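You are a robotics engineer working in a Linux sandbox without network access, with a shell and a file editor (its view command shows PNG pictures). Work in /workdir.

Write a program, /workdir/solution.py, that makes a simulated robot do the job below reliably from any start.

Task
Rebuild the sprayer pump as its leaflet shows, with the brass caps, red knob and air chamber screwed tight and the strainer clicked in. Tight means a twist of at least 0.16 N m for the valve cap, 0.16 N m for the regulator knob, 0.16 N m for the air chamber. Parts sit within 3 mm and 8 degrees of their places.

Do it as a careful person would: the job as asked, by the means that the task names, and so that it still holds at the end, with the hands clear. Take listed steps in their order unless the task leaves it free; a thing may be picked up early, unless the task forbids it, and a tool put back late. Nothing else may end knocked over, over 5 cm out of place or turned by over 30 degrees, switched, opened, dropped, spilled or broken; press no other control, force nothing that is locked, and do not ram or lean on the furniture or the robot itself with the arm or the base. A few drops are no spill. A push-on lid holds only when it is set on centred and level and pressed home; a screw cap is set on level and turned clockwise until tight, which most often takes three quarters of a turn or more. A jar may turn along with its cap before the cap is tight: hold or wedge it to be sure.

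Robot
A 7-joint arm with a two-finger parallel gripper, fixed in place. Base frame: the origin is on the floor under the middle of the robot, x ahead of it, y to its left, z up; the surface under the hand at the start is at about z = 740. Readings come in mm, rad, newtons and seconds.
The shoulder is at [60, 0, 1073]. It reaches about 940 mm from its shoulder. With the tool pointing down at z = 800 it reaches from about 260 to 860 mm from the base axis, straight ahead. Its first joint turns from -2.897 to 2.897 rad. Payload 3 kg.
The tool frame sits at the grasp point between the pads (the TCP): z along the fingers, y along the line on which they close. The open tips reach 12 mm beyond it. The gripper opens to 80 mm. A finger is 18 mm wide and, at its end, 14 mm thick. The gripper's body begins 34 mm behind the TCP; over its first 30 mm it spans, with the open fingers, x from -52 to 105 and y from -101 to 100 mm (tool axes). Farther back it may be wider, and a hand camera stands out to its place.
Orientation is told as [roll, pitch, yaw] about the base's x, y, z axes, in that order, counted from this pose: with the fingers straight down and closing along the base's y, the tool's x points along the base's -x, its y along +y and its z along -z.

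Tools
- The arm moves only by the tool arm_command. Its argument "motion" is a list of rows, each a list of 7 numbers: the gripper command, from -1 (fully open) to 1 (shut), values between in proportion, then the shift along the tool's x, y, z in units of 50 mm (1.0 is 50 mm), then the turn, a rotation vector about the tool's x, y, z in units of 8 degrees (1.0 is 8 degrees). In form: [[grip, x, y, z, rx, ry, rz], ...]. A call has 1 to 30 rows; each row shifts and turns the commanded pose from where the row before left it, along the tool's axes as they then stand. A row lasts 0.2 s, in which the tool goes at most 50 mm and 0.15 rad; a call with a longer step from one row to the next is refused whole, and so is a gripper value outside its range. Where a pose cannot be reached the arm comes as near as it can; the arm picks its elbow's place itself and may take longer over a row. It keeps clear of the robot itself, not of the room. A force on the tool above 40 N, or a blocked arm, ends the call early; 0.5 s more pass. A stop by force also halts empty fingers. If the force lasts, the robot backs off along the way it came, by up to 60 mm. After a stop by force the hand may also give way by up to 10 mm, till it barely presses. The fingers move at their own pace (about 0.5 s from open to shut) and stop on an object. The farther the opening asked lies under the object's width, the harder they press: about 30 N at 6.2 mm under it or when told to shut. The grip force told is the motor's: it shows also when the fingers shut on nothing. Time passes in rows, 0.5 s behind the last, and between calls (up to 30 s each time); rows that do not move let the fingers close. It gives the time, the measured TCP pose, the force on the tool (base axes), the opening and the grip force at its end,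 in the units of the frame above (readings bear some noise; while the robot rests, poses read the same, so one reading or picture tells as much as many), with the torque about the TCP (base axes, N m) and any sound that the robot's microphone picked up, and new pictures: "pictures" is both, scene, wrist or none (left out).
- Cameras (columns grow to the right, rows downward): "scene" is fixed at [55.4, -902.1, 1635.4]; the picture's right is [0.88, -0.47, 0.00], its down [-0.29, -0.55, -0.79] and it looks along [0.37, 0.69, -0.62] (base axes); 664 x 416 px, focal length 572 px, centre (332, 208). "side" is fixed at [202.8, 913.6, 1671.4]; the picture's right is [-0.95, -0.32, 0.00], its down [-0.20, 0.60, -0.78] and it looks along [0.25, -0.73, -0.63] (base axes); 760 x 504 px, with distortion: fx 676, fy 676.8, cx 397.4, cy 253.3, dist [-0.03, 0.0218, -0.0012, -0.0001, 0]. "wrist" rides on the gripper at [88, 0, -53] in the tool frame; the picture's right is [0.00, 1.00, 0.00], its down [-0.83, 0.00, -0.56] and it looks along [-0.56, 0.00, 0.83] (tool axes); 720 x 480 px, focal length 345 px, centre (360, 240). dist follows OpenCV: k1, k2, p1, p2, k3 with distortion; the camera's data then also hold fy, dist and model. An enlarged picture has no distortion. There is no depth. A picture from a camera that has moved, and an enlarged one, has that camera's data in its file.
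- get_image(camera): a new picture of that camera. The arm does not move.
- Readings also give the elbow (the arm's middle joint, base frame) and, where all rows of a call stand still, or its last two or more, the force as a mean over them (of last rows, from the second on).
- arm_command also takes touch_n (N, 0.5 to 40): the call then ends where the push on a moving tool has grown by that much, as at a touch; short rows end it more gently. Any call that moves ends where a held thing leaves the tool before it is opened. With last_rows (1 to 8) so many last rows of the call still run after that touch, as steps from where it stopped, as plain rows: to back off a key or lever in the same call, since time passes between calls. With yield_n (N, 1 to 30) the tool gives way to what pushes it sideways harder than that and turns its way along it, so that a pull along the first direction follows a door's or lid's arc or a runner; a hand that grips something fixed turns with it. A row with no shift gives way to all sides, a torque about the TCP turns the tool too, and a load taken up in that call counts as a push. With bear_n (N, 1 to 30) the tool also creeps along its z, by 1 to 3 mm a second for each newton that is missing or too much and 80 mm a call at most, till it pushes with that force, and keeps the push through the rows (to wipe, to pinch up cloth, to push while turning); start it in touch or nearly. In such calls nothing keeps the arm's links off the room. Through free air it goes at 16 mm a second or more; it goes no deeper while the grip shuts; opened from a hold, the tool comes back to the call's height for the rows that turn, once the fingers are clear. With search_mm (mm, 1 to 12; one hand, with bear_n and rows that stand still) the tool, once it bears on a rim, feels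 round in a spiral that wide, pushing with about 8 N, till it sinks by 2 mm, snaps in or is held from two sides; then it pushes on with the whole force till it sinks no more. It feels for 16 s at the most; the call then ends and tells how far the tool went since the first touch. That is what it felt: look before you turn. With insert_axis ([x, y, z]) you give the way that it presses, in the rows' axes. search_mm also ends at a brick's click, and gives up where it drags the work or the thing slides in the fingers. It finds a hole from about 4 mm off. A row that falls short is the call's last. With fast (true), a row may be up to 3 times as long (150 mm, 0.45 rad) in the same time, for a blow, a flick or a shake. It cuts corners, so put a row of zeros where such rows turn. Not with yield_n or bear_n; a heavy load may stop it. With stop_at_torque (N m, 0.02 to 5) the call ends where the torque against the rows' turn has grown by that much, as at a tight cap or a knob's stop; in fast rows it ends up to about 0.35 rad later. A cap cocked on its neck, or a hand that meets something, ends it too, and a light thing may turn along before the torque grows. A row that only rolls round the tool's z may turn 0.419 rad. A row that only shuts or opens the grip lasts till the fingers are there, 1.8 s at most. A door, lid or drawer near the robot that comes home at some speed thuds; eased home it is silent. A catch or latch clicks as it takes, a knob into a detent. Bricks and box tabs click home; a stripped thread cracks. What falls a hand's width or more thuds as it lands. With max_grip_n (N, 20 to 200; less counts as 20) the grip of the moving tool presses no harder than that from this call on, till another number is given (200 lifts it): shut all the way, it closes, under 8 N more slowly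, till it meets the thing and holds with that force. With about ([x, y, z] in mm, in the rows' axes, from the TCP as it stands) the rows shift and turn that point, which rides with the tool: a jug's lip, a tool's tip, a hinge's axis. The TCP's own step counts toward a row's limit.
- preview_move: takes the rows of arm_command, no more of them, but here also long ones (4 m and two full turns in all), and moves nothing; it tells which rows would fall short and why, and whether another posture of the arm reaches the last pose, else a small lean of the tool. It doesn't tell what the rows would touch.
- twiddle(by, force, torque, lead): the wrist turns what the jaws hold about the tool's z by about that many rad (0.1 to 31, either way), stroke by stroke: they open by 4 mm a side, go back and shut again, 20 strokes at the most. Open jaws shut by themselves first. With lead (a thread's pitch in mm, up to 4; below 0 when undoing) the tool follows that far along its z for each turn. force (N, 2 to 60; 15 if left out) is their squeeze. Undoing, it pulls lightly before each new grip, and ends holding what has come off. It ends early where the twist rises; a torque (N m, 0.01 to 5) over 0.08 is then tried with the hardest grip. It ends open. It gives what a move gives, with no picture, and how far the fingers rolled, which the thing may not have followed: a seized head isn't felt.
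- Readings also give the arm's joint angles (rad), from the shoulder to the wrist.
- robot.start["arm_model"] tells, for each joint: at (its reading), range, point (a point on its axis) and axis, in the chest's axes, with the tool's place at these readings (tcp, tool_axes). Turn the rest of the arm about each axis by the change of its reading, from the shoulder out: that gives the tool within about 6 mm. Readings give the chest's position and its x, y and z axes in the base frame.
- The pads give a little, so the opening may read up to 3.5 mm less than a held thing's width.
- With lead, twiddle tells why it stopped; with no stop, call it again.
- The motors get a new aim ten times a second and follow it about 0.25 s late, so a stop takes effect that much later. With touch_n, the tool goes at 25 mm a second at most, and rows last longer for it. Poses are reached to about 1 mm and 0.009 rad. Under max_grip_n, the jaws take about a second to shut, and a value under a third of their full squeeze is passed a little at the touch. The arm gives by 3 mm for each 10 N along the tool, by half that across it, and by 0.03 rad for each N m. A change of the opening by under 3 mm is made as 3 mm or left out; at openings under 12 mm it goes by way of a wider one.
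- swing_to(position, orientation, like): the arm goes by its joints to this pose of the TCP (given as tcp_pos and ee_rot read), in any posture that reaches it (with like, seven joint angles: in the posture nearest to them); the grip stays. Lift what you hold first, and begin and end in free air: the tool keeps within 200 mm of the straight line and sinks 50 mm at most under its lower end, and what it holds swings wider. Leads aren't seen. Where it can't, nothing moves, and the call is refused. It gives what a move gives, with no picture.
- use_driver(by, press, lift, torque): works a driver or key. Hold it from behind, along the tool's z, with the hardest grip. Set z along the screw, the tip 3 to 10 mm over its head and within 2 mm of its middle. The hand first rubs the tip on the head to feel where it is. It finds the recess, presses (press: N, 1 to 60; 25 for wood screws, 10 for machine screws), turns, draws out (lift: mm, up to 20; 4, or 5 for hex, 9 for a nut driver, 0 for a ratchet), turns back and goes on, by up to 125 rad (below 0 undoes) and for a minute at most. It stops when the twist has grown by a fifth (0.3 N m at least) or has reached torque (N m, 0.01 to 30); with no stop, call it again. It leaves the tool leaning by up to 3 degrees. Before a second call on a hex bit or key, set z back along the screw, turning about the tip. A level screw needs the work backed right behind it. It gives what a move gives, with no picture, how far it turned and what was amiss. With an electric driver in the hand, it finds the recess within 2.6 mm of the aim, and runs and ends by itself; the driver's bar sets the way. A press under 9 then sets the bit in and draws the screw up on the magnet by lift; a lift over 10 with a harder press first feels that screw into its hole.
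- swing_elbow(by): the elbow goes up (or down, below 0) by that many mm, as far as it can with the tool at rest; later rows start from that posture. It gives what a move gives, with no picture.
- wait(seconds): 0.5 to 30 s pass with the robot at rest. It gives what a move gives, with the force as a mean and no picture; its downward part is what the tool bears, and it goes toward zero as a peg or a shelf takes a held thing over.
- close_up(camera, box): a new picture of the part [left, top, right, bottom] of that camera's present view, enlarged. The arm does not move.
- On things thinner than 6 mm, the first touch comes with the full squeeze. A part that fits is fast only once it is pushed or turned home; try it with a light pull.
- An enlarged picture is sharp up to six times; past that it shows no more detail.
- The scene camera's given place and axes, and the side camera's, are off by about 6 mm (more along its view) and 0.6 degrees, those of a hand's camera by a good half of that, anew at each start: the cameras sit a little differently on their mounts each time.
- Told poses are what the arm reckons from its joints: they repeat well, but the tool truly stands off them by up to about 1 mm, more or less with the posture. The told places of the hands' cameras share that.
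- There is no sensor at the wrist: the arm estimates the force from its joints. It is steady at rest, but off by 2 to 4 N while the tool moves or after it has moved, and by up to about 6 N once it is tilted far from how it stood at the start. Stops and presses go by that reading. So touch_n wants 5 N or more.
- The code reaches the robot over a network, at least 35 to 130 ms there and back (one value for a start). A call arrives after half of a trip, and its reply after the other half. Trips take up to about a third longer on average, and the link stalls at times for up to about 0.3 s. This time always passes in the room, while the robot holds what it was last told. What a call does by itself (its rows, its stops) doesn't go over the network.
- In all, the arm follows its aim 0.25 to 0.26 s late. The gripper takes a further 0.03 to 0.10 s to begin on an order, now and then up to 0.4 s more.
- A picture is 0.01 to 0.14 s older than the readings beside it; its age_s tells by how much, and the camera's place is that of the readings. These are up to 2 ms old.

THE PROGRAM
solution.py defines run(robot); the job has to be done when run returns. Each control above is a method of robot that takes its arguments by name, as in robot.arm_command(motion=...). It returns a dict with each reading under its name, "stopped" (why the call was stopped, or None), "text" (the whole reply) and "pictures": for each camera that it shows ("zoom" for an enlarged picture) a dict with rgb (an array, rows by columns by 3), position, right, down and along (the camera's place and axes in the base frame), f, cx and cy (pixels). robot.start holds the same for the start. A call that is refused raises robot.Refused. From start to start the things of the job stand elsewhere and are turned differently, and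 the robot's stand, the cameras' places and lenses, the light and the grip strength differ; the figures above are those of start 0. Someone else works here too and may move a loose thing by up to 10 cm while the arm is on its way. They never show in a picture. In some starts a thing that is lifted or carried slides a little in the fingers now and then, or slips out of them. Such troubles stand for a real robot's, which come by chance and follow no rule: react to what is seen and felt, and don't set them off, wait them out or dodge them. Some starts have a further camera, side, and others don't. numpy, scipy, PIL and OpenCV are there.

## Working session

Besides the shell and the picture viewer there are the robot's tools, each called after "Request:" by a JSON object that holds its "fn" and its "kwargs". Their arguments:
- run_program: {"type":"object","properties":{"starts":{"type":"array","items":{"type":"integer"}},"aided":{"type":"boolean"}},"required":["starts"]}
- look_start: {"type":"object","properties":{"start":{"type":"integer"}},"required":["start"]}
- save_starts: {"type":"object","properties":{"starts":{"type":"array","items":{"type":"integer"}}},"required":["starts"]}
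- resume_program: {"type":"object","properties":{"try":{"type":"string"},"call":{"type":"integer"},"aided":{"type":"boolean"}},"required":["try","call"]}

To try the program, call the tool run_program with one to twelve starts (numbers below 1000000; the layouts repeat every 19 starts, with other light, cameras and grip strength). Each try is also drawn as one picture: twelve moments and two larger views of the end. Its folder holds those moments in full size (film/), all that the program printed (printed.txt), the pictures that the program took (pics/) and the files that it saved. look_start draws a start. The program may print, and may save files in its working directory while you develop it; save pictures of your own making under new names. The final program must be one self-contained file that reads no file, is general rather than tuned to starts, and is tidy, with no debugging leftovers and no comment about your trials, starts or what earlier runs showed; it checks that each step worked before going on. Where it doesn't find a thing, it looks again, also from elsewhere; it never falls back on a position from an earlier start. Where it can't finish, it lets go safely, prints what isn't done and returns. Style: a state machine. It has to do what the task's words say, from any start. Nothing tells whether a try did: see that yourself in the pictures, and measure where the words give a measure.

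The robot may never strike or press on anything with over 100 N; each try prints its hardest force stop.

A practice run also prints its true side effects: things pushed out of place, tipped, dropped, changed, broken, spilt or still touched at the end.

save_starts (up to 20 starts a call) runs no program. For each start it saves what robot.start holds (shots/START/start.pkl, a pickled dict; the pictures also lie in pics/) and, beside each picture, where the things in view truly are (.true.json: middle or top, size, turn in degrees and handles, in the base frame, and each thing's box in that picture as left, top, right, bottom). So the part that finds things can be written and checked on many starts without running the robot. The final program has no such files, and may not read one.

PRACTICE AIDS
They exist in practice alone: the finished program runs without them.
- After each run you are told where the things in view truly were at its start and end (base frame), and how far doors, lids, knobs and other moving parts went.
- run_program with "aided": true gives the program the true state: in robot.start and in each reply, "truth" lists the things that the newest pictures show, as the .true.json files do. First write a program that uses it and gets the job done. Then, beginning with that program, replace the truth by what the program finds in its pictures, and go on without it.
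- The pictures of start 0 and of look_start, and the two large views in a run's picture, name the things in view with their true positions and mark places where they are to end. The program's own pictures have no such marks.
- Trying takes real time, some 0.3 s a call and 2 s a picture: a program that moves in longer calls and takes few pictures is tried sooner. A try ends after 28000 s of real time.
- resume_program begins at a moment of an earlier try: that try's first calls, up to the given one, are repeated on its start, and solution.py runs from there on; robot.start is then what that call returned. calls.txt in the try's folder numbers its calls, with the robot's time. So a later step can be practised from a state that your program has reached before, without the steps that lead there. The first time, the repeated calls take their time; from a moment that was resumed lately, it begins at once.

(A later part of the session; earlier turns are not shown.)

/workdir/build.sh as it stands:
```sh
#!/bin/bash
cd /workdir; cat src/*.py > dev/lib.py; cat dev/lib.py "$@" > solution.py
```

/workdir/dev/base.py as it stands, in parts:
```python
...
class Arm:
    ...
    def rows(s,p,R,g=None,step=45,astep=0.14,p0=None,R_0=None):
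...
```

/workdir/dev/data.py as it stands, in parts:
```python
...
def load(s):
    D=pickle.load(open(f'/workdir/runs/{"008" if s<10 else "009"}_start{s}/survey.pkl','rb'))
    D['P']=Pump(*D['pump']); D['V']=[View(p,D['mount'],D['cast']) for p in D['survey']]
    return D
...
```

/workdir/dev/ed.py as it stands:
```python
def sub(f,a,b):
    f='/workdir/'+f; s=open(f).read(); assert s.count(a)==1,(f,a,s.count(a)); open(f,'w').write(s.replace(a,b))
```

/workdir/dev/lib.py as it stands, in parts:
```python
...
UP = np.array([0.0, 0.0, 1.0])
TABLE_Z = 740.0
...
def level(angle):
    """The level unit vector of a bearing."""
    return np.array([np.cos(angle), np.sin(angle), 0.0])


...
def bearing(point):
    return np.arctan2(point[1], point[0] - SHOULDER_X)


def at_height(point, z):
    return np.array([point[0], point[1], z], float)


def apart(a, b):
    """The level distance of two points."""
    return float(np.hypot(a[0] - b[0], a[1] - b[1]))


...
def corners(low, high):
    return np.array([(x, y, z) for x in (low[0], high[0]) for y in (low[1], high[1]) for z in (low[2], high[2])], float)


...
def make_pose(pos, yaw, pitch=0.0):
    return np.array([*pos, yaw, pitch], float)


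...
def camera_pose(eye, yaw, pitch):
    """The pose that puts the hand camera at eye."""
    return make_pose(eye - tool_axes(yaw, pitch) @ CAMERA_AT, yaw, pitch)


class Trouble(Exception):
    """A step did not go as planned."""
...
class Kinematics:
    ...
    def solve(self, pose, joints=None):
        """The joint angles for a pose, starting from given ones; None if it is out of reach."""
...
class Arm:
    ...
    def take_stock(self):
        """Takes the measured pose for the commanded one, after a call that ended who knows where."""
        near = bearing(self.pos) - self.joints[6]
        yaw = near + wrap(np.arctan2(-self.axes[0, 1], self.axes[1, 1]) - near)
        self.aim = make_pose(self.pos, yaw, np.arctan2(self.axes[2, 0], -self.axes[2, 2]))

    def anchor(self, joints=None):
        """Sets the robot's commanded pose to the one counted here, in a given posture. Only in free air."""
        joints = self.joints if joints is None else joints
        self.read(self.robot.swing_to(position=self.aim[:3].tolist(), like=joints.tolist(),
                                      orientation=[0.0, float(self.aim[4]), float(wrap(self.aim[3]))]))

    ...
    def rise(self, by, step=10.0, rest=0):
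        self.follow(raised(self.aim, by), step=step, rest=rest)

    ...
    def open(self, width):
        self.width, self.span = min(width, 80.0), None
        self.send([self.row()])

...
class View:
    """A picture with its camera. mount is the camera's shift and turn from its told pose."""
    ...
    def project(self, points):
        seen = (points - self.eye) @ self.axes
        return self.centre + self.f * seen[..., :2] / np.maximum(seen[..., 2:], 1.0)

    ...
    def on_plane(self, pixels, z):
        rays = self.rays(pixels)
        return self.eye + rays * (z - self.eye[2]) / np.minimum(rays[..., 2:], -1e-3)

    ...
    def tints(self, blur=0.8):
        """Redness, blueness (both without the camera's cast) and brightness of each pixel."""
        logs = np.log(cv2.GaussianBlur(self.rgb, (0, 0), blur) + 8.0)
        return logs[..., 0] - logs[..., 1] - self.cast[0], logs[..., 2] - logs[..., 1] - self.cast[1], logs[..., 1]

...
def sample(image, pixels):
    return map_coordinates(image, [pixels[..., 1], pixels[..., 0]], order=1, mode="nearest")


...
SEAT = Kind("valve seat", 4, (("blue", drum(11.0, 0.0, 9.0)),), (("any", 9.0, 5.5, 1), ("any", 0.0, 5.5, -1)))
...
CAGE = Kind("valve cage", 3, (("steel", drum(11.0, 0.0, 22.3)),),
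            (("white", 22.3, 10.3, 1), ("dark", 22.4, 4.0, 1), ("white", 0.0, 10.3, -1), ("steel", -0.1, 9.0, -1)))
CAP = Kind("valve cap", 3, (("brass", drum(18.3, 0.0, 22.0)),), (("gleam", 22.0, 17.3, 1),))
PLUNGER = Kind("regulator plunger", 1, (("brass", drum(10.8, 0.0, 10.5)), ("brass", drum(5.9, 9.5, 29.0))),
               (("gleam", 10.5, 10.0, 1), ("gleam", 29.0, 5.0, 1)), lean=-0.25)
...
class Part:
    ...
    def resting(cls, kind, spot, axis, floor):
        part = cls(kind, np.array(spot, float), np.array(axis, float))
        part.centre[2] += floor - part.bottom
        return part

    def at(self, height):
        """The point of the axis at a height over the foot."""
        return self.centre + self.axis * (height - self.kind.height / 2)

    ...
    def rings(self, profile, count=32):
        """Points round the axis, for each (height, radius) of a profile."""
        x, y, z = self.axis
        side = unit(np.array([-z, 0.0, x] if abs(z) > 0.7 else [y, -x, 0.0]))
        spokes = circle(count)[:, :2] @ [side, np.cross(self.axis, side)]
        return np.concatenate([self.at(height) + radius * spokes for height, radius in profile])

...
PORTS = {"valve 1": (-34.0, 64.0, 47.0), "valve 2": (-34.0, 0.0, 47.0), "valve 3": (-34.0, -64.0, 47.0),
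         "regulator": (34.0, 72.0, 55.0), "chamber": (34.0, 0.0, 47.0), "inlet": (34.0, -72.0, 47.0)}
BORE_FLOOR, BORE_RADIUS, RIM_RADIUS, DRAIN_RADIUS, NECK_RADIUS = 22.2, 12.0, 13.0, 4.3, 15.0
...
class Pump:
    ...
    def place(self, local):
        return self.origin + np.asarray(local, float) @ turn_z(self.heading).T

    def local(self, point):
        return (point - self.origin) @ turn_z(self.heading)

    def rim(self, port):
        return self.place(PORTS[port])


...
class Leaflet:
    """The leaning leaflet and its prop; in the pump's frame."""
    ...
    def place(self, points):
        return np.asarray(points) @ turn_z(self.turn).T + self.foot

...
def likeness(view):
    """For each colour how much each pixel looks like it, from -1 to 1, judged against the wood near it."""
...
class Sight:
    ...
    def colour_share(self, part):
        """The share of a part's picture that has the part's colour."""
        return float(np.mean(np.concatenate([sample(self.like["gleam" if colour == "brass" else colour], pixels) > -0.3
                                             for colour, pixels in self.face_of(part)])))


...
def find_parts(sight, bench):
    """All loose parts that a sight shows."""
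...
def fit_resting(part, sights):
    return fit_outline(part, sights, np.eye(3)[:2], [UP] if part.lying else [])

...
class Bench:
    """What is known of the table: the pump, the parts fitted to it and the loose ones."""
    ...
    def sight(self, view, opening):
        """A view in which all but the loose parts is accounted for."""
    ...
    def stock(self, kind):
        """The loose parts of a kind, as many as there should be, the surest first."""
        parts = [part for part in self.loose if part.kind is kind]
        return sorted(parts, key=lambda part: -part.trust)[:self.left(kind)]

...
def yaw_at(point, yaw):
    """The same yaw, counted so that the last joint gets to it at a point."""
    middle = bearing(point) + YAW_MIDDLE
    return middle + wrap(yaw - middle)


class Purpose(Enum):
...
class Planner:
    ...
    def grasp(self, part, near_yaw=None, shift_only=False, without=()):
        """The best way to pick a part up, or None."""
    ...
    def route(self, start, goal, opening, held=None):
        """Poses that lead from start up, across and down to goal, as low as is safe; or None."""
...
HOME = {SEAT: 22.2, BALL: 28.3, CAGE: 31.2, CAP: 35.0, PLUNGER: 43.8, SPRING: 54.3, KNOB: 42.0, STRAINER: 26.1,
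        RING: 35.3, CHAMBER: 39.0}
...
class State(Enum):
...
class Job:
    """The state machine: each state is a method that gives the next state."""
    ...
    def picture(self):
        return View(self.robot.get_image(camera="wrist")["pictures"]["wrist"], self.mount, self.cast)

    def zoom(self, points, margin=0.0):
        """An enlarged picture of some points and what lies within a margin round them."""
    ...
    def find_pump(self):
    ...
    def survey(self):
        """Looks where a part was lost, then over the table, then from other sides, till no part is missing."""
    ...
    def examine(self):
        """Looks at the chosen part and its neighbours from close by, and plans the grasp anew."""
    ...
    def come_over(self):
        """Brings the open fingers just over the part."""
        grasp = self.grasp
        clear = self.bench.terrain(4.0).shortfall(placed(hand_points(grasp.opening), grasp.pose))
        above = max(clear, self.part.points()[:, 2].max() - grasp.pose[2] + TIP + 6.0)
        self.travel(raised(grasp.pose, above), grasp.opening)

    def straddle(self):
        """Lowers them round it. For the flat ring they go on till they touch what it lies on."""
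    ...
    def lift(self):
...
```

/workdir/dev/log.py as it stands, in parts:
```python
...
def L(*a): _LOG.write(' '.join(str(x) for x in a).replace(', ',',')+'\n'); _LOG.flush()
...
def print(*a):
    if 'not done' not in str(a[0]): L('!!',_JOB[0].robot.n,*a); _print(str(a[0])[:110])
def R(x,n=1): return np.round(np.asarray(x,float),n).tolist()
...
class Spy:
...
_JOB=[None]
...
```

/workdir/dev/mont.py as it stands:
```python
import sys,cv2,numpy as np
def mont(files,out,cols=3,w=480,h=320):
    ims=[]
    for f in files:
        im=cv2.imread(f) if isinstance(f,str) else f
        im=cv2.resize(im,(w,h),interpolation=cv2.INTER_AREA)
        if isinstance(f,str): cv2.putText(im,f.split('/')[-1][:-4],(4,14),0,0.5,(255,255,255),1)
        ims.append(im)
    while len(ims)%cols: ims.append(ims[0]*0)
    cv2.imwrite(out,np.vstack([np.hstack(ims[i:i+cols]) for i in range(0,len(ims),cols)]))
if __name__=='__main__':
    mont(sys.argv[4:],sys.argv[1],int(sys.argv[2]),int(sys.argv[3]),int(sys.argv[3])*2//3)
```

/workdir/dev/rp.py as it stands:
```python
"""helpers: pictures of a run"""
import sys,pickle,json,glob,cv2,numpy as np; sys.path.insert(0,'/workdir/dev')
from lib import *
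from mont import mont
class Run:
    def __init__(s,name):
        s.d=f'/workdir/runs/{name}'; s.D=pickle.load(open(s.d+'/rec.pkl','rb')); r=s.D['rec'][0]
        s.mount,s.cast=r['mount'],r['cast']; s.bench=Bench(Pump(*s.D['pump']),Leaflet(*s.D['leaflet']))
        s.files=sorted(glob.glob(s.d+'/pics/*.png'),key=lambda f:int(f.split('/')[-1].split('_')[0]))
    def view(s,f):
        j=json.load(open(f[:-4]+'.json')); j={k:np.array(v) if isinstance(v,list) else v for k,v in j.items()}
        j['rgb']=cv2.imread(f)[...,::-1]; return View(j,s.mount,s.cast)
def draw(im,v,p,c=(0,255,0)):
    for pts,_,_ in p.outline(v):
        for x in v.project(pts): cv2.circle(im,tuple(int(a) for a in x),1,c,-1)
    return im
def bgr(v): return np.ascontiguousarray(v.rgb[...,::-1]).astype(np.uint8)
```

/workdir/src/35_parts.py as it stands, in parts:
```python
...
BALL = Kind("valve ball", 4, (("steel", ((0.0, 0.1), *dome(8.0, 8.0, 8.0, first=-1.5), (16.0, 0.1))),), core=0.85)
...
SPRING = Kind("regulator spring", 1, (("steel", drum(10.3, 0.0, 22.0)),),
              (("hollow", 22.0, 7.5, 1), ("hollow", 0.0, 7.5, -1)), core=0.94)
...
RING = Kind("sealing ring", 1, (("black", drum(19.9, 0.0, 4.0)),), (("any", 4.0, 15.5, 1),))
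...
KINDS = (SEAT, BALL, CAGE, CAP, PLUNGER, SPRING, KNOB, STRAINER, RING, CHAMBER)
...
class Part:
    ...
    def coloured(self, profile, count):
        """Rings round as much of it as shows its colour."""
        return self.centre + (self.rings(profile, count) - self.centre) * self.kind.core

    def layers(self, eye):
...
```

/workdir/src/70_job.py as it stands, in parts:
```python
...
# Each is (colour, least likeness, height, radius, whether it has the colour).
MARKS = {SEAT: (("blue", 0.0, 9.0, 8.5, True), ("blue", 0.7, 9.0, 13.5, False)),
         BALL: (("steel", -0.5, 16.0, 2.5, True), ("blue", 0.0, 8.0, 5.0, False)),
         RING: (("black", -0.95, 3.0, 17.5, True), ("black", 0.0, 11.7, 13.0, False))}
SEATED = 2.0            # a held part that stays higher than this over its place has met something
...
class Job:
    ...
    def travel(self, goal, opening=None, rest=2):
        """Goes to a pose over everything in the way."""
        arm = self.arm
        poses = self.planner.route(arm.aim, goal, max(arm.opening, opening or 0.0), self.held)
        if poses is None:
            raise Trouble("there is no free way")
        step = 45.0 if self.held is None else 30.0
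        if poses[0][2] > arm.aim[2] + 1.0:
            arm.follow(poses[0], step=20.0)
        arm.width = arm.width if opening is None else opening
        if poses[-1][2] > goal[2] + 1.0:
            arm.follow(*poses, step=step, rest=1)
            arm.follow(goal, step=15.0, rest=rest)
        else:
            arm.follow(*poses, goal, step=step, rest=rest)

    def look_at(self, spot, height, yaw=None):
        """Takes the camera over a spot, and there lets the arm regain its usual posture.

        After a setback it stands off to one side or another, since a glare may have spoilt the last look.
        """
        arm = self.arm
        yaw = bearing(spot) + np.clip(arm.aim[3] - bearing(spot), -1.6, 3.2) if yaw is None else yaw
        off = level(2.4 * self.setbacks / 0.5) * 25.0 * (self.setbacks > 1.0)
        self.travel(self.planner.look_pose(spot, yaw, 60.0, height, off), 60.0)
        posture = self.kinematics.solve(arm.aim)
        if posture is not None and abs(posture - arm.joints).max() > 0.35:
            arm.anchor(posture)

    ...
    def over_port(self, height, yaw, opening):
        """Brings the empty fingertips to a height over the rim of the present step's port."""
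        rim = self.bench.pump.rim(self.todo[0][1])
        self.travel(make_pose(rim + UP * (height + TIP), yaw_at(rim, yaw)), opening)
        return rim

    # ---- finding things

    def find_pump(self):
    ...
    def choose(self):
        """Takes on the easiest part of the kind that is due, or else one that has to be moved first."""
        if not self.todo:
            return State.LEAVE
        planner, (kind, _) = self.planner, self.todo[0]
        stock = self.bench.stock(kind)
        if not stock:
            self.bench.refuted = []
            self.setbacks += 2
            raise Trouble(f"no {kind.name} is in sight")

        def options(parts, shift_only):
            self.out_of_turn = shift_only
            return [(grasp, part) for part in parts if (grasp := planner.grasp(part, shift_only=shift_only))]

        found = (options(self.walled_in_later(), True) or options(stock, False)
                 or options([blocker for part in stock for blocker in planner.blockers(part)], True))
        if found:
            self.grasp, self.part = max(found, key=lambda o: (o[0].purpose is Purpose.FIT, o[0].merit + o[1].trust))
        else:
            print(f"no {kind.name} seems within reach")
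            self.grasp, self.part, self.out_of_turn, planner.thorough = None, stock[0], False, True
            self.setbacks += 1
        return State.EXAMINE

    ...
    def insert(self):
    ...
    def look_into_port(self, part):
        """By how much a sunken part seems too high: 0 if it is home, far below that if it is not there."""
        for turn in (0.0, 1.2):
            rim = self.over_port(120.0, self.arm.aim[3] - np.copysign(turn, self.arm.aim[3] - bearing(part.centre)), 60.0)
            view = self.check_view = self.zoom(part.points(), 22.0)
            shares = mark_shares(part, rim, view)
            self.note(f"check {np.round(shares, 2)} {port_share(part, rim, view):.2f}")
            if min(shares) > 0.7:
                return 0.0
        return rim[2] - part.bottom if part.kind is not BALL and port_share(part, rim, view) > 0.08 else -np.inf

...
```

View /workdir/dev/m.png

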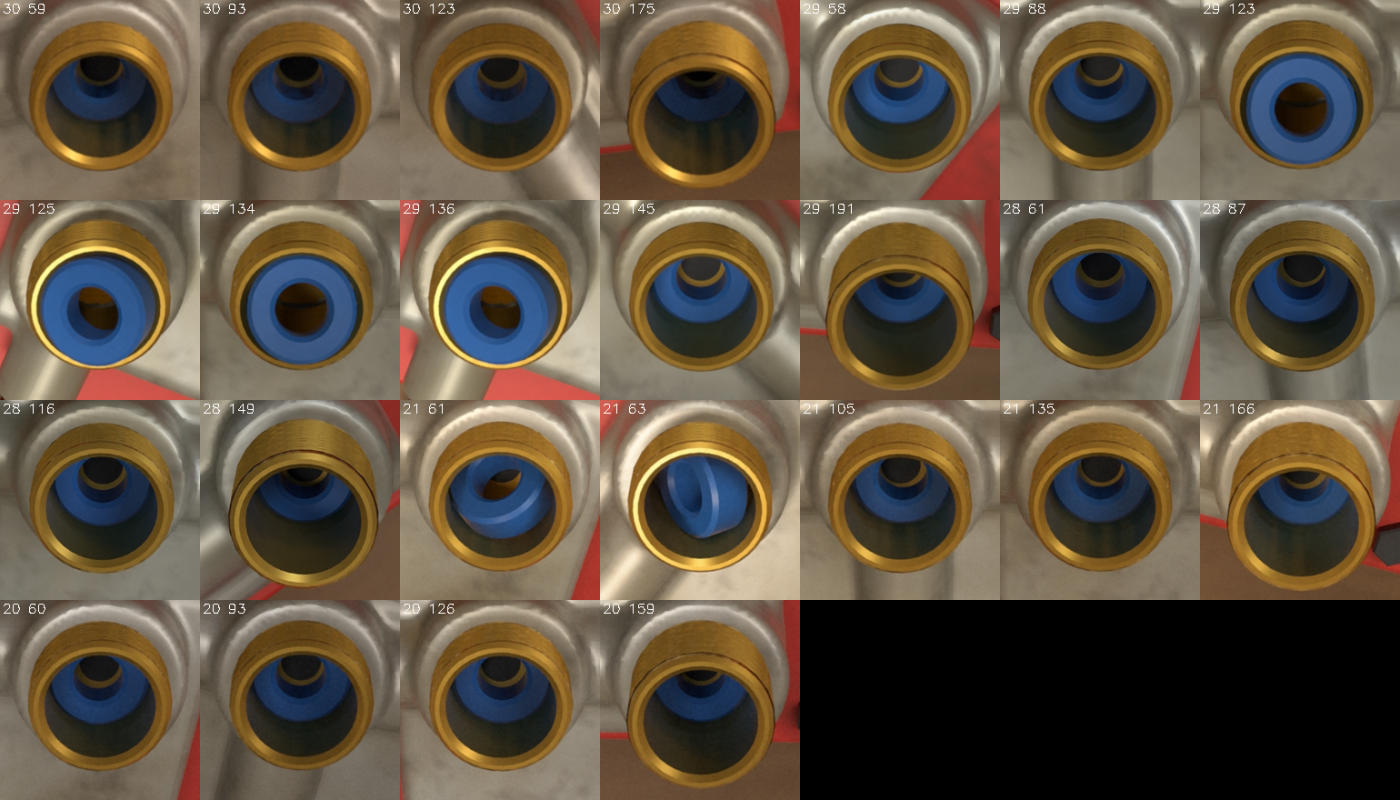

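```bash
cd /workdir/dev && cat > t23.py <<'E'
from rp import *
C=[]
for d in sorted(glob.glob('/workdir/runs/028_*')):
    D=pickle.load(open(d+'/rec.pkl','rb')); P=Pump(*D['pump'])
    for r in D['rec']:
        if r['what']=='check':
            port=min(PORTS,key=lambda p:apart(P.rim(p),r['centre'])); r['pic']['rgb']=np.asarray(r['pic']['rgb'],np.uint8)
            C.append(dict(r,run=d[-2:],port=port,pump=D['pump']))
pickle.dump(C,open('checks.pkl','wb')); print(len(C))
E
timeout 300 python3 t23.py; cat > t24.py <<'E'
from rp import *
C=pickle.load(open('checks.pkl','rb')); rows={}
for r in C:
    if 'ring' in r['kind']: continue
    P=Pump(*r['pump']); rim=P.rim(r['port']); v=View(r['pic'],r['mount'],r['cast']); like=likeness(v); light=v.tints()[2]
    seat=Part.resting(SEAT,rim,UP,P.origin[2]+HOME[SEAT])
    def px(h,rad):
        p=v.project(seat.rings([(h,rad)],48)); return p[np.linalg.norm(v.on_plane(p,rim[2])-rim,axis=1)<9.5]
    def q(im,h,rad,qq):
        p=px(h,rad); return np.quantile(sample(im,p),qq) if len(p) else np.nan
    t=r['truth']; bad=t and t['centre'][2]-r['centre'][2]>3
    key=(r['kind'][6:],r['port'][0],'BAD' if bad else '')
    rows.setdefault(key,[]).append([q(like['blue'],9,6.7,.3),q(like['blue'],9,6.7,.7),q(like['blue'],14,4,.3),q(like['blue'],14,4,.7),q(like['blue'],4.5,2,.7),q(light,18,3,.5)-q(light,9,13.5,.5),q(like['blue'],9,13.5,.7),q(like['blue'],9,13.5,.95)])
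np.set_printoptions(precision=2,suppress=True,linewidth=200)
for k,a in sorted(rows.items()):
    a=np.array(a); print(k,len(a)); print('  min',a.min(0)); print('  max',a.max(0))
E
timeout 300 python3 t24.py
```

```text
78
('ball', 'r', '') 11
  min [-1.   -1.   -1.   -1.     nan  1.09 -1.   -1.  ]
  max [-1.   -1.   -1.   -0.93   nan  1.42 -1.   -0.29]
('ball', 'v', '') 23
  min [-1.  -1.  -1.  -1.  -1.   1.1 -1.  -1. ]
  max [-1.   -1.   -1.   -1.   -1.    1.46 -0.99 -0.27]
('ball', 'v', 'BAD') 1
  min [-1.   -0.82 -1.   -0.64 -0.95  1.37 -0.27  0.73]
  max [-1.   -0.82 -1.   -0.64 -0.95  1.37 -0.27  0.73]
('seat', 'r', '') 8
  min [ 1.    1.    1.    1.     nan -0.13 -1.   -0.92]
  max [ 1.    1.    1.    1.     nan  0.37 -0.98 -0.05]
('seat', 'v', '') 23
  min [ 1.    1.   -0.42  1.   -0.48  0.08 -1.   -0.85]
  max [ 1.    1.    0.34  1.    0.01  0.46 -0.83  0.07]
('seat', 'v', 'BAD') 6
  min [-1.    1.   -1.    1.    1.   -1.26 -0.03  0.64]
  max [1.  1.  1.  1.  1.  0.4 1.  1. ]
```

```bash
cd /workdir && python3 - <<'E'
import re,glob,numpy as np
for f in sorted(glob.glob('runs/028_*/log.txt')):
    for l in open(f):
        m=re.search(r'(over|down) .*truth\(\[(.*)\],(\d+)\)',l)
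        if m:
            v=np.array(eval('['+m[2]+']')); t=int(m[3])
            if np.linalg.norm(v)>2.6 or (t>3 and 'ball' not in l): print(f[14:16],l.strip()[:150])
E
grep -hE 'touch|tight|pressed' runs/028_*/log.txt | awk '{print $3,$4,$5,$NF}' | sort | awk '{k=$1" "$2; a[k]=a[k]" "($2=="tight"?$4:$3)} END{for(k in a) print k":"a[k]}' | cut -c1-200; grep -hE 'in high' runs/028_*/log.txt | awk '{a[$3]=a[$3]" "$6} END{for(k in a) print k":"a[k]}' | cut -c1-220
```

```text
20 592s #401 cage down o21.1 fit[0.1,-0.1] 0.98 sh0.92 co1.00 truth([-0.4,0.0,-0.1],26)
21 474s #332 cage down o21.0 fit[0.1,-0.2] 0.64 sh0.90 co0.96 truth([1.6,0.6,-1.5],18)
26 1229s #714 spring over o19.9 fit[-0.1,-0.1] 0.75 sh0.48 co0.92 truth([-0.1,-0.7,0.3],180)
28 977s #527 plunger over o10.8 fit[0.0,0.0] 0.00 sh0.41 co0.67 truth([6.3,-0.6,8.1],35)
28 1000s #538 plunger down o10.8 fit[-0.0,-0.0] 0.08 sh0.69 co0.56 truth([8.4,-0.1,1.7],66)
28 1028s #556 plunger down o21.6 fit[0.5,0.9] 0.95 sh0.48 co0.95 truth([0.2,2.0,-0.5],104)
28 1062s #578 plunger down o20.9 fit[0.1,-0.0] 0.84 sh0.93 co0.98 truth([1.4,-0.5,0.7],36)
cage touch: -0.0 -0.0 -0.3 -0.4 -0.4 -0.4 -0.5 -0.5 -0.5 -0.5 -0.6 -0.6 -0.6 -0.7 -0.7 -0.7 -0.8 0.0 0.1 0.4 0.4
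cap tight: 0.20 0.21 0.21 0.22 0.23 0.23 0.24 0.24 0.24 0.25 0.25 0.25 0.25 0.25 0.25 0.26 0.26 0.27 0.27 0.27 0.29
chamber touch: 0.4 0.5 0.8 0.9 0.9 1.2
strainer pressed: snap snap snap snap snap snap
plunger touch: -0.3 0.0 0.2 0.3 0.4 0.6
None {'the: tool
strainer touch: -0.1 -0.2 -0.3 -0.4 -0.4 -4.7 0.5
knob tight: 0.21 0.22 0.23 0.24 0.31 0.35
stopped in: row row row row row
spring touch: -0.1 -0.5 -0.6 -0.8 -0.8 -1.0
cap touch: -0.1 0.1 0.2 0.2 0.2 0.3 0.3 0.3 0.4 0.4 0.5 0.5 0.5 0.5 0.6 0.7 0.9 0.9 1.1 1.2 1.2
knob touch: -0.2 -0.2 0.2 0.3 0.3 0.6
chamber tight: 0.22 0.25 0.25 0.25 0.26 0.28
cap: -0.2 -0.4 -0.3 -0.1 -0.0 0.6 -0.1 0.0 0.1 -0.2 -0.2 0.1 -0.1 0.1 0.2 0.4 0.0 -0.4 -0.2 0.2 0.0
strainer: 17.0 0.0 15.3 -0.4 -0.4 15.8
ball: -0.1 -0.3 -0.2 -0.3 0.2 0.1 0.2 0.2 0.5 0.6 0.9 0.7 0.1 0.3 0.2 0.1 0.5 0.3 0.3 0.2 0.8 1.0 0.8 0.7 -0.1 0.1 -0.1 -0.2 0.5 0.5 0.4 0.3
seat: -0.2 -0.1 -0.1 -0.2 0.2 0.2 0.3 0.1 0.5 0.5 0.8 0.8 -0.1 0.2 0.1 -0.0 0.1 0.1 0.1 0.3 0.8 1.2 0.9 0.8 -0.1 -0.0 1.1 -0.0 0.6 0.5 0.4 0.4
ring: -0.2 0.1 0.7 0.2 0.3 -0.1
plunger: 0.1 -0.3 0.1 -0.1 -0.1 19.7 0.3
chamber: 0.3 0.2 0.2 0.0 0.1 0.8
knob: -0.1 0.5 0.1 0.1 -0.1 0.1
spring: -0.8 -0.5 -0.5 -1.0 -1.0 -1.1
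cage: -0.3 -0.3 -0.4 0.1 0.4 -0.1 13.2 8.4 0.7 0.8 0.2 0.1 -0.0 0.0 0.1 0.1 0.7 0.5 1.0 0.2 -0.1 0.2
```

View /workdir/runs/028_start20/film.png

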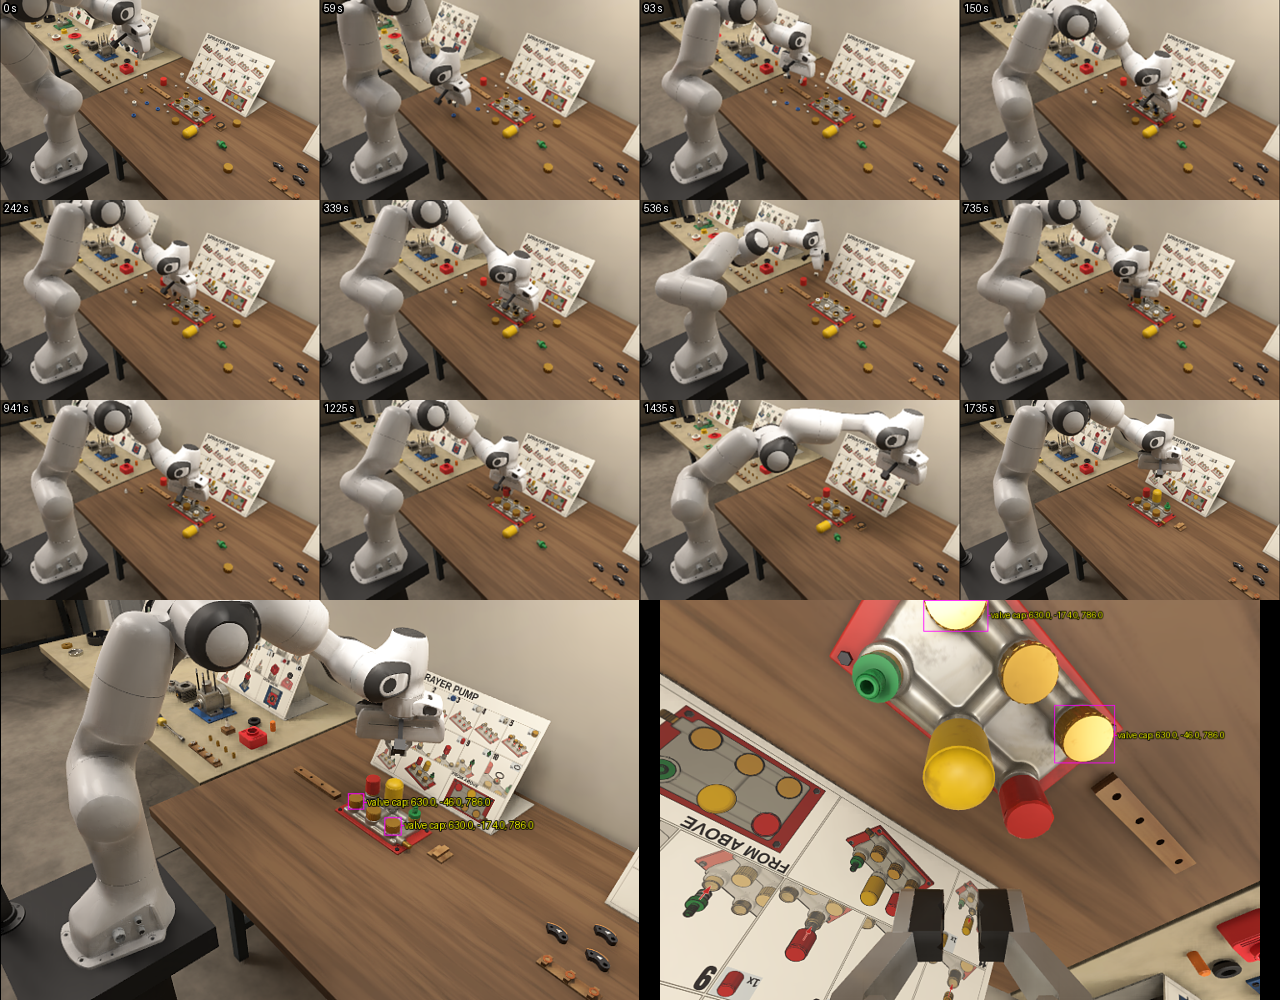

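```bash
cd /workdir && python3 - <<'E'
import sys; sys.path.insert(0,'dev')
from ed import sub
sub('src/35_parts.py','''        """Rings round as much of it as shows its colour."""
        return self.centre + (self.rings(profile, count) - self.centre) * self.kind.core
''','''        """Rings round as much of it as shows its colour, which is its upper part."""
        top = at_height(self.centre, 2.0 * self.centre[2] - self.bottom)
        return top + (self.rings(profile, count) - top) * self.kind.core
''')
sub('src/70_job.py','''MARKS = {SEAT: (("blue", 0.0, 9.0, 8.5, True), ("blue", 0.7, 9.0, 13.5, False)),
         BALL: (("steel", -0.5, 16.0, 2.5, True), ("blue", 0.0, 8.0, 5.0, False)),
''','''MARKS = {SEAT: (("blue", 0.0, 9.0, 8.5, True), ("blue", 0.3, 9.0, 13.5, False), ("blue", 0.7, 4.5, 2.0, False)),
         BALL: (("blue", 0.0, 2.9, 6.7, False),),
''')
sub('src/70_job.py','''        for turn in (0.0, 1.2):
            rim = self.over_port(120.0, self.arm.aim[3] - np.copysign(turn, self.arm.aim[3] - bearing(part.centre)), 60.0)
''','''        rim = self.bench.pump.rim(self.todo[0][1])
        slant = 0.47 if part.kind is RING else 10.0 / (rim[2] - self.bench.pump.origin[2] - BORE_FLOOR)
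        for turn in (0.0, 1.2):
            yaw = yaw_at(rim, self.arm.aim[3] - np.copysign(turn, self.arm.aim[3] - bearing(rim)))
            self.travel(camera_pose(rim + 185.0 * (UP - slant * level(yaw)), yaw, 0.0), 60.0)
''')
sub('src/70_job.py','''        poses = self.planner.route(arm.aim, goal, max(arm.opening, opening or 0.0), self.held)
        if poses is None:
            raise Trouble("there is no free way")
''','''        widest = max(arm.opening, opening or 0.0)
        poses = self.planner.route(arm.aim, goal, widest, self.held)
        if poses is None:
            self.withdraw()
            poses = self.planner.route(arm.aim, goal, widest, self.held)
        if poses is None:
            raise Trouble("there is no free way")
''')
sub('src/70_job.py','''    def look_at(self, spot, height, yaw=None):''','''    def withdraw(self):
        """Goes up and swings the arm into an easy posture."""
        arm = self.arm
        arm.rise(max(TABLE_Z + 210.0 - arm.aim[2], 1.0), step=20.0)
        arm.aim = make_pose(level(bearing(arm.pos)) * 500.0 + UP * (TABLE_Z + 260.0), bearing(arm.pos))
        arm.anchor(self.kinematics.solve(arm.aim))

    def look_at(self, spot, height, yaw=None):''')
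sub('src/70_job.py','''            self.bench.refuted = []
            self.setbacks += 2
''','''            self.bench.refuted, self.at_port = [], True     # it may have fallen into its place
            self.setbacks += 1
''')
E
./build.sh dev/log.py; cd dev; cat > t14.py <<'E'
from rp import *
import collections
rows=collections.defaultdict(list)
for d in sorted(glob.glob('/workdir/runs/'+sys.argv[1])):
    D=pickle.load(open(d+'/rec.pkl','rb')); P=Pump(*D['pump']); B=Bench(P,Leaflet(*D['leaflet'])); K={k.name:k for k in KINDS}
    for r in D['rec']:
        v=View(r['pic'],r['mount'],r['cast']); p=Part(K[r['kind']],r['centre'],r['axis']); t=r['truth']
        if r['what']=='pre' and p.kind is BALL and t:
            S=B.sight(v,r['opening']); q,ag=fit_resting(p,[S]); rows['ball pre shift'].append([round(apart(q.centre,t['centre']),1),round(ag,2),round(S.colour_share(p),2)])
        if r['what']=='exam' and p.kind in (BALL,SPRING) and t:
            S=B.sight(v,r['opening']); F=[f for f in find_parts(S,B) if apart(f.centre,p.centre)<10]
            rows[p.kind.name+' exam'].append([round(apart(F[0].centre,t['centre']),1),round(F[0].match,2),F[0].kind is p.kind] if F else [9,0,0])
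np.set_printoptions(precision=2,suppress=True,linewidth=200)
for k,a in rows.items(): print(k,len(a),np.quantile(np.array(a,float),[0,.1,.5,.9,1],axis=0).T.round(2).tolist())
E
timeout 500 python3 t14.py '028_*'
```

```text
valve ball exam 46 [[0.1, 0.35, 0.9, 1.55, 1.9], [0.69, 0.74, 0.82, 0.88, 0.9], [1.0, 1.0, 1.0, 1.0, 1.0]]
ball pre shift 46 [[0.1, 0.3, 0.85, 1.45, 2.4], [0.0, 0.49, 0.67, 0.82, 0.89], [0.33, 0.77, 0.93, 1.0, 1.0]]
regulator spring exam 8 [[0.2, 0.27, 0.4, 0.6, 0.6], [0.86, 0.86, 0.86, 0.88, 0.88], [1.0, 1.0, 1.0, 1.0, 1.0]]
```

```bash
cd /workdir && python3 - <<'E'
import re,glob
for f in sorted(glob.glob('runs/0[12]*/log.txt')):
    for l in open(f):
        m=re.match(r'\s+#(\d+) arm_command stopped in row (\d+): the held thing left',l)
        if m:
            n=int(m[1]); T={int(t.split()[0]):t for t in open(f.replace('log','trace'))}
            ks=[k for k in T if k<=n][-4:]
            print(f[5:-8],'row',m[2],' | '.join(re.sub(r'arm_command \[.*?\] ','',' '.join(T[k].split()[1:5])+' '+T[k].split()[6]) for k in ks))
E
```

```text
016_start2 row 2 116.2 [678.5,-233.8,762.3] o51.5 | 117.2 [678.6,-233.8,762.3] o35.8 | 118.2 [678.8,-234.5,774.7] o36.8 | 119.2 [679.1,-234.2,808.9] o36.2
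016_start2 row 4 182.3 [680.1,-235.3,773.9] o38.1 | 183.9 [679.5,-235.5,814.3] o38.7 | 185.2 [679.9,-235.5,774.1] o38.7 | 186.6 [679.9,-235.3,763.0] o38.1
017_start11 row 2 179.1 [629.6,-274.1,798.5] o20.8 | 179.9 [629.7,-274.1,798.6] o20.8 | 181.5 [629.3,-274.3,797.2] o28.7 | 182.7 [629.4,-273.7,811.8] o27.7
017_start4 row 1 89.6 [680.9,-96.2,799.6] o20.5 | 90.5 [680.7,-96.1,798.5] o28.5 | 91.5 [680.7,-96.1,798.6] o28.5 | 92.3 [679.7,-96.3,821.3] o27.8
017_start4 row 1 187.3 [680.5,-96.2,799.6] o20.5 | 188.6 [680.3,-96.2,798.5] o28.8 | 189.6 [680.4,-96.2,798.5] o28.8 | 190.3 [679.5,-96.0,820.9] o27.8
017_start7 row 2 148.7 [603.5,358.1,799.3] o20.8 | 149.4 [603.6,358.2,799.3] o20.8 | 150.4 [603.4,358.0,798.6] o28.4 | 151.3 [603.2,357.8,811.2] o27.6
017_start8 row 10 63.4 [575.4,301.9,757.7] o20.5 | 64.4 [575.3,301.6,769.0] o20.5 | 65.4 [575.0,300.5,807.9] o20.5 | 67.7 [619.2,68.4,814.7] o14.8
017_start8 row 6 675.4 [609.4,-370.9,758.9] o36.4 | 676.4 [608.8,-370.8,771.3] o36.4 | 677.4 [609.0,-371.0,808.4] o36.4 | 679.2 [618.6,-240.4,808.7] o29.5
018_start2 row 5 70.8 [679.5,-217.1,769.1] o19.8 | 71.8 [679.3,-218.3,769.2] o19.8 | 73.3 [679.3,-218.3,769.2] o6.1 | 74.7 [679.5,-218.5,789.1] o0.0
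026_start4 row 2 1653.2 [604.6,-315.3,790.4] o55.7 | 1654.4 [604.6,-315.2,790.4] o44.2 | 1655.3 [604.3,-315.3,802.0] o44.2 | 1656.7 [604.7,-315.1,838.9] o37.1
028_start19 row 2 820.6 [414.6,-279.0,758.3] o48.7 | 822.3 [413.5,-279.5,758.1] o36.0 | 823.3 [414.3,-280.0,770.8] o36.0 | 824.5 [414.3,-280.1,807.2] o29.8
028_start20 row 2 532.7 [851.4,159.5,760.0] o33.7 | 534.0 [851.4,159.4,759.8] o21.1 | 535.0 [851.4,159.5,772.3] o21.1 | 536.2 [851.1,159.0,806.7] o15.2
028_start20 row 9 1398.2 [578.9,-365.1,785.6] o12.2 | 1399.2 [578.8,-364.7,797.8] o12.2 | 1400.4 [578.5,-364.8,834.6] o12.2 | 1402.6 [691.5,-190.8,845.4] o5.5
028_start26 row 6 1187.2 [471.5,690.5,754.9] o20.7 | 1188.1 [471.6,690.2,766.8] o20.7 | 1189.2 [471.7,690.5,804.1] o20.7 | 1190.7 [433.1,579.5,804.4] o13.8
```

```bash
cd /workdir && cat > dev/drop.py <<'E'

# ---- experiment: drop parts over the pump
def run(robot):
    job=_JOB[0]=Job(Spy(robot)); rng=np.random.default_rng(zlib.crc32(np.asarray(robot.start['pictures']['wrist']['rgb']).tobytes())); out=[]
    def top():
        job.travel(camera_pose(job.bench.pump.place((-10.0,0.0,290.0)),job.bench.pump.heading,0.3),80.0)
        v=job.zoom(job.bench.pump.place(corners((-75.0,-125.0,0.0),(75.0,125.0,55.0)))); return v
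    try:
        job.find_pump(); job.survey(); B=job.bench
        v=top(); out.append(dict(kind=None,pic=v.picture,truth=job.robot.truth))
        for kind in [SEAT,BALL,CAGE,CAP,SEAT,BALL,CAGE,PLUNGER,SPRING,BALL,RING,CAP]:
            try:
                opts=[(g,p) for p in B.stock(kind) if (g:=job.planner.grasp(p)) and g.purpose is Purpose.FIT]
                if not opts: continue
                job.grasp,job.part=max(opts,key=lambda o:o[0].merit); job.setbacks=0
                if job.examine() is not State.PICK or job.grasp.purpose is not Purpose.FIT: continue
                start=job.part.centre.copy()
                job.come_over(); job.straddle(); job.lift()
                loc=np.array([rng.uniform(-45,45),rng.uniform(-85,85),0.0]); spot=B.pump.place(loc)
                pose=make_pose(at_height(spot,740+66+job.held.at(0.0)[2]),yaw_at(spot,job.arm.aim[3]))
                job.travel(pose); job.arm.open(job.arm.opening+10); job.held=None; job.arm.rise(30.0,rest=4)
                v=top(); pic=job.picture(); T=[t for t in job.robot.truth if t['name']==kind.name]
                out.append(dict(kind=kind.name,loc=loc,pic=v.picture,truth=job.robot.truth))
                L('DROP',kind.name,R(loc[:2],0),[(R(B.pump.local(np.array(t['centre'])),0),t['tilt']) for t in T if apart(t['centre'],B.pump.origin)<260])
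                B.fitted=[]; 
            except Trouble as e:
                L('trouble',e); job.held=None; job.arm.take_stock(); job.arm.open(60); job.arm.rise(60)
    except Exception: L(traceback.format_exc())
    pickle.dump(dict(out=out,mount=job.mount,cast=job.cast,pump=(job.bench.pump.origin,job.bench.pump.heading)),open('drop.pkl','wb'))
E
./build.sh dev/log.py dev/drop.py
```

```text
(no output)
```

Request:
{"fn": "run_program", "kwargs": {"starts": [8,10,9], "aided": true}}

```text
start 8: the program ran to its end; ended at 405 s after 262 calls; force stops 0; side effects: pump ball0 on the floor; picture: runs/029_start8/film.png
truly, at the start (base frame, mm): valve seat middle [575.0, 302.0, 744.0], turned 104.0 degrees; valve ball middle [511.0, -45.0, 748.0], turned 85.0 degrees; valve seat middle [696.0, 333.0, 744.0], turned -82.0 degrees; valve ball middle [539.0, 23.0, 748.0], turned 8.0 degrees; valve seat middle [543.0, 85.0, 744.0], turned 33.0 degrees; valve ball middle [712.0, 227.0, 748.0], turned 95.0 degrees; valve seat middle [505.0, 314.0, 744.0], turned -68.0 degrees; valve ball middle [538.0, 130.0, 748.0], turned 11.0 degrees; valve cage middle [590.0, 181.0, 751.0], turned -85.0 degrees; valve cage middle [401.0, 241.0, 751.0], turned 20.0 degrees; valve cage middle [738.0, 150.0, 751.0], turned 20.0 degrees; regulator plunger middle [505.0, 215.0, 754.0], turned -74.0 degrees; regulator spring middle [874.0, 210.0, 751.0], turned -172.0 degrees; sealing ring middle [680.0, -235.0, 757.0], turned -90.0 degrees; valve cap middle [776.0, 81.0, 751.0], turned 49.0 degrees; valve cap middle [606.0, -289.0, 751.0], turned -112.0 degrees
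truly, at the end (base frame, mm): valve seat middle [673.0, -190.0, 744.0], turned -171.0 degrees; valve ball middle [780.0, -949.0, 8.0], turned 75.0 degrees; valve seat middle [696.0, 333.0, 744.0], turned -82.0 degrees; valve ball middle [700.0, -130.0, 770.0], turned -127.0 degrees; valve seat middle [540.0, 88.0, 744.0], turned 31.0 degrees; valve ball middle [818.0, -93.0, 748.0], turned 85.0 degrees; valve seat middle [684.0, -19.0, 770.0], turned 54.0 degrees; valve ball middle [538.0, 130.0, 748.0], turned 11.0 degrees; valve cage middle [433.0, -183.0, 751.0], turned -136.0 degrees; valve cage middle [401.0, 241.0, 751.0], turned 20.0 degrees; valve cage middle [514.0, 92.0, 751.0], turned 107.0 degrees; regulator plunger middle [658.0, -108.0, 770.0], turned -46.0 degrees; regulator spring middle [874.0, 210.0, 751.0], turned -172.0 degrees; sealing ring middle [679.0, -126.0, 777.0], turned -90.0 degrees; valve cap middle [651.0, -30.0, 779.0], turned 166.0 degrees; valve cap middle [606.0, -289.0, 751.0], turned -112.0 degrees

start 10: the program ran to its end; ended at 400 s after 288 calls; force stops 0; side effects: none; picture: runs/029_start10/film.png
truly, at the start (base frame, mm): valve seat middle [576.0, -104.0, 744.0], turned 134.0 degrees; valve ball middle [602.0, 264.0, 748.0], turned 155.0 degrees; valve seat middle [775.0, 399.0, 744.0], turned 8.0 degrees; valve ball middle [725.0, 399.0, 748.0], turned 130.0 degrees; valve seat middle [746.0, 29.0, 744.0], turned 107.0 degrees; valve ball middle [447.0, 100.0, 748.0], turned 162.0 degrees; valve seat middle [419.0, 221.0, 744.0], turned -169.0 degrees; valve ball middle [496.0, 229.0, 748.0], turned 174.0 degrees; valve cage middle [542.0, 360.0, 751.0], turned -151.0 degrees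; valve cage middle [528.0, 167.0, 751.0], turned -71.0 degrees; valve cage middle [432.0, 296.0, 751.0], turned -74.0 degrees; regulator plunger middle [731.0, 315.0, 754.0], turned -87.0 degrees; regulator spring middle [489.0, 102.0, 751.0], turned 85.0 degrees; sealing ring middle [680.0, -135.0, 757.0], turned -90.0 degrees; valve cap middle [565.0, 53.0, 751.0], turned 172.0 degrees; valve cap middle [494.0, -71.0, 751.0], turned 98.0 degrees
truly, at the end (base frame, mm): valve seat middle [764.0, 134.0, 751.0], turned 136.0 degrees; valve ball middle [649.0, 168.0, 748.0], turned -117.0 degrees; valve seat middle [775.0, 399.0, 744.0], turned 8.0 degrees; valve ball middle [725.0, 399.0, 748.0], turned 130.0 degrees; valve seat middle [741.0, 24.0, 744.0], turned 111.0 degrees; valve ball middle [660.0, -17.0, 769.0], turned 162.0 degrees; valve seat middle [667.0, 250.0, 751.0], turned -91.0 degrees; valve ball middle [710.0, -133.0, 748.0], turned 166.0 degrees; valve cage middle [542.0, 360.0, 751.0], turned -151.0 degrees; valve cage middle [771.0, 12.0, 751.0], turned 107.0 degrees; valve cage middle [582.0, -38.0, 751.0], turned 13.0 degrees; regulator plunger middle [663.0, 69.0, 775.0], turned 32.0 degrees; regulator spring middle [698.0, -33.0, 773.0], turned 90.0 degrees; sealing ring middle [682.0, 156.0, 747.0], turned 101.0 degrees; valve cap middle [565.0, 53.0, 751.0], turned 172.0 degrees; valve cap middle [663.0, 10.0, 772.0], turned 126.0 degrees

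start 9: the program ran to its end; ended at 422 s after 266 calls; force stops 0; side effects: none; picture: runs/029_start9/film.png
truly, at the start (base frame, mm): valve seat middle [517.0, 47.0, 744.0], turned 36.0 degrees; valve ball middle [600.0, 219.0, 748.0], turned -32.0 degrees; valve seat middle [777.0, 178.0, 744.0], turned -72.0 degrees; valve ball middle [688.0, 200.0, 748.0], turned 124.0 degrees; valve seat middle [700.0, 185.0, 744.0], turned 165.0 degrees; valve ball middle [562.0, -101.0, 748.0], turned 1.0 degrees; valve seat middle [482.0, -120.0, 744.0], turned -73.0 degrees; valve ball middle [764.0, -12.0, 748.0], turned -3.0 degrees; valve cage middle [637.0, 281.0, 751.0], turned -172.0 degrees; valve cage middle [566.0, 50.0, 751.0], turned 14.0 degrees; valve cage middle [736.0, 113.0, 751.0], turned -85.0 degrees; regulator plunger middle [563.0, -34.0, 754.0], turned -175.0 degrees; regulator spring middle [711.0, 240.0, 751.0], turned -6.0 degrees; sealing ring middle [680.0, -285.0, 757.0], turned -90.0 degrees; valve cap middle [767.0, -191.0, 751.0], turned 101.0 degrees; valve cap middle [583.0, -276.0, 751.0], turned 117.0 degrees
truly, at the end (base frame, mm): 
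the sealing ring is not where it was
```

```bash
cd /workdir && for s in 8 10 9; do grep -E 'DROP|trouble|Error' runs/029_start$s/log.txt | cut -c1-170; done; cd dev; python3 - <<'E'
from rp import *
ims=[]
for s in (8,10,9):
    D=pickle.load(open(f'/workdir/runs/029_start{s}/drop.pkl','rb'))
    for o in (D['out'][0],D['out'][-1]): ims.append(np.ascontiguousarray(np.asarray(o['pic']['rgb'])[...,::-1]).astype(np.uint8))
print(ims[0].shape)
mont(ims,'/workdir/dev/m.png',2,720,480)
E
```

```text
DROP valve seat [28.0,-81.0] [([9.0,-129.0,3.0],180),([-122.0,145.0,3.0],0)]
DROP valve ball [-25.0,-32.0] [([-154.0,15.0,7.0],0),([-126.0,83.0,7.0],0),([154.0,-32.0,7.0],149),([-127.0,190.0,7.0],0)]
DROP valve cage [-4.0,85.0] [([-75.0,241.0,10.0],0),([-11.0,88.0,31.0],0)]
DROP valve cap [34.0,33.0] [([-14.0,31.0,38.0],152),([-58.0,-229.0,10.0],0)]
DROP valve seat [20.0,24.0] [([9.0,-129.0,3.0],180),([-122.0,145.0,3.0],0),([19.0,42.0,29.0],29)]
DROP valve ball [39.0,-69.0] [([-154.0,15.0,7.0],0),([36.0,-69.0,29.0],26),([154.0,-32.0,7.0],149),([-127.0,190.0,7.0],0)]
DROP valve cage [-24.0,12.0] [([-11.0,88.0,31.0],0)]
DROP regulator plunger [32.0,-23.0] [([-6.0,-47.0,29.0],105)]
DROP valve ball [-30.0,46.0] [([36.0,-69.0,29.0],26),([154.0,-32.0,7.0],149),([-127.0,190.0,7.0],0)]
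DROP sealing ring [8.0,-58.0] [([15.0,-65.0,36.0],52)]
DROP valve cap [15.0,78.0] [([-14.0,31.0,38.0],152),([-58.0,-229.0,10.0],0)]
DROP valve seat [21.0,74.0] [([-88.0,-144.0,4.0],0),([82.0,-11.0,4.0],0),([3.0,210.0,11.0],90)]
DROP valve ball [42.0,55.0] [([-62.0,224.0,8.0],0),([-217.0,60.0,8.0],0),([46.0,-173.0,8.0],79)]
DROP valve cage [28.0,-12.0] [([107.0,-28.0,11.0],90)]
DROP valve cap [-14.0,-10.0] [([-99.0,13.0,11.0],0),([-1.0,-30.0,32.0],180)]
DROP valve seat [39.0,-50.0] [([100.0,94.0,11.0],90),([77.0,-16.0,4.0],0),([3.0,210.0,11.0],90)]
DROP valve ball [1.0,66.0] [([-0.0,65.0,29.0],1),([-217.0,60.0,8.0],0),([46.0,-173.0,8.0],79)]
DROP valve cage [-40.0,-7.0] [([107.0,-28.0,11.0],90),([-82.0,-78.0,11.0],180)]
DROP regulator plunger [-11.0,60.0] [([-1.0,29.0,35.0],0)]
DROP regulator spring [35.0,-64.0] [([34.0,-75.0,51.0],32)]
DROP valve ball [-5.0,-57.0] [([-15.0,128.0,8.0],154),([-4.0,-57.0,29.0],0),([46.0,-173.0,8.0],79)]
DROP sealing ring [16.0,70.0] [([18.0,116.0,7.0],165)]
DROP valve cap [39.0,19.0] [([-99.0,13.0,11.0],0),([-1.0,-30.0,32.0],180)]
DROP valve seat [-9.0,-54.0] [([-147.0,157.0,4.0],0),([94.0,-28.0,4.0],180),([-182.0,-10.0,4.0],0)]
DROP valve ball [-6.0,-53.0] [([-6.0,-53.0,29.0],0),([100.0,98.0,8.0],0)]
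DROP valve cage [16.0,-82.0] []
DROP valve cap [33.0,-83.0] []
DROP valve seat [33.0,-17.0] []
DROP valve ball [-28.0,57.0] []
DROP valve cage [25.0,17.0] []
DROP regulator plunger [26.0,-63.0] []
DROP regulator spring [-40.0,36.0] []
DROP valve ball [45.0,62.0] []
DROP valve cap [29.0,-38.0] []
(480, 720, 3)
```

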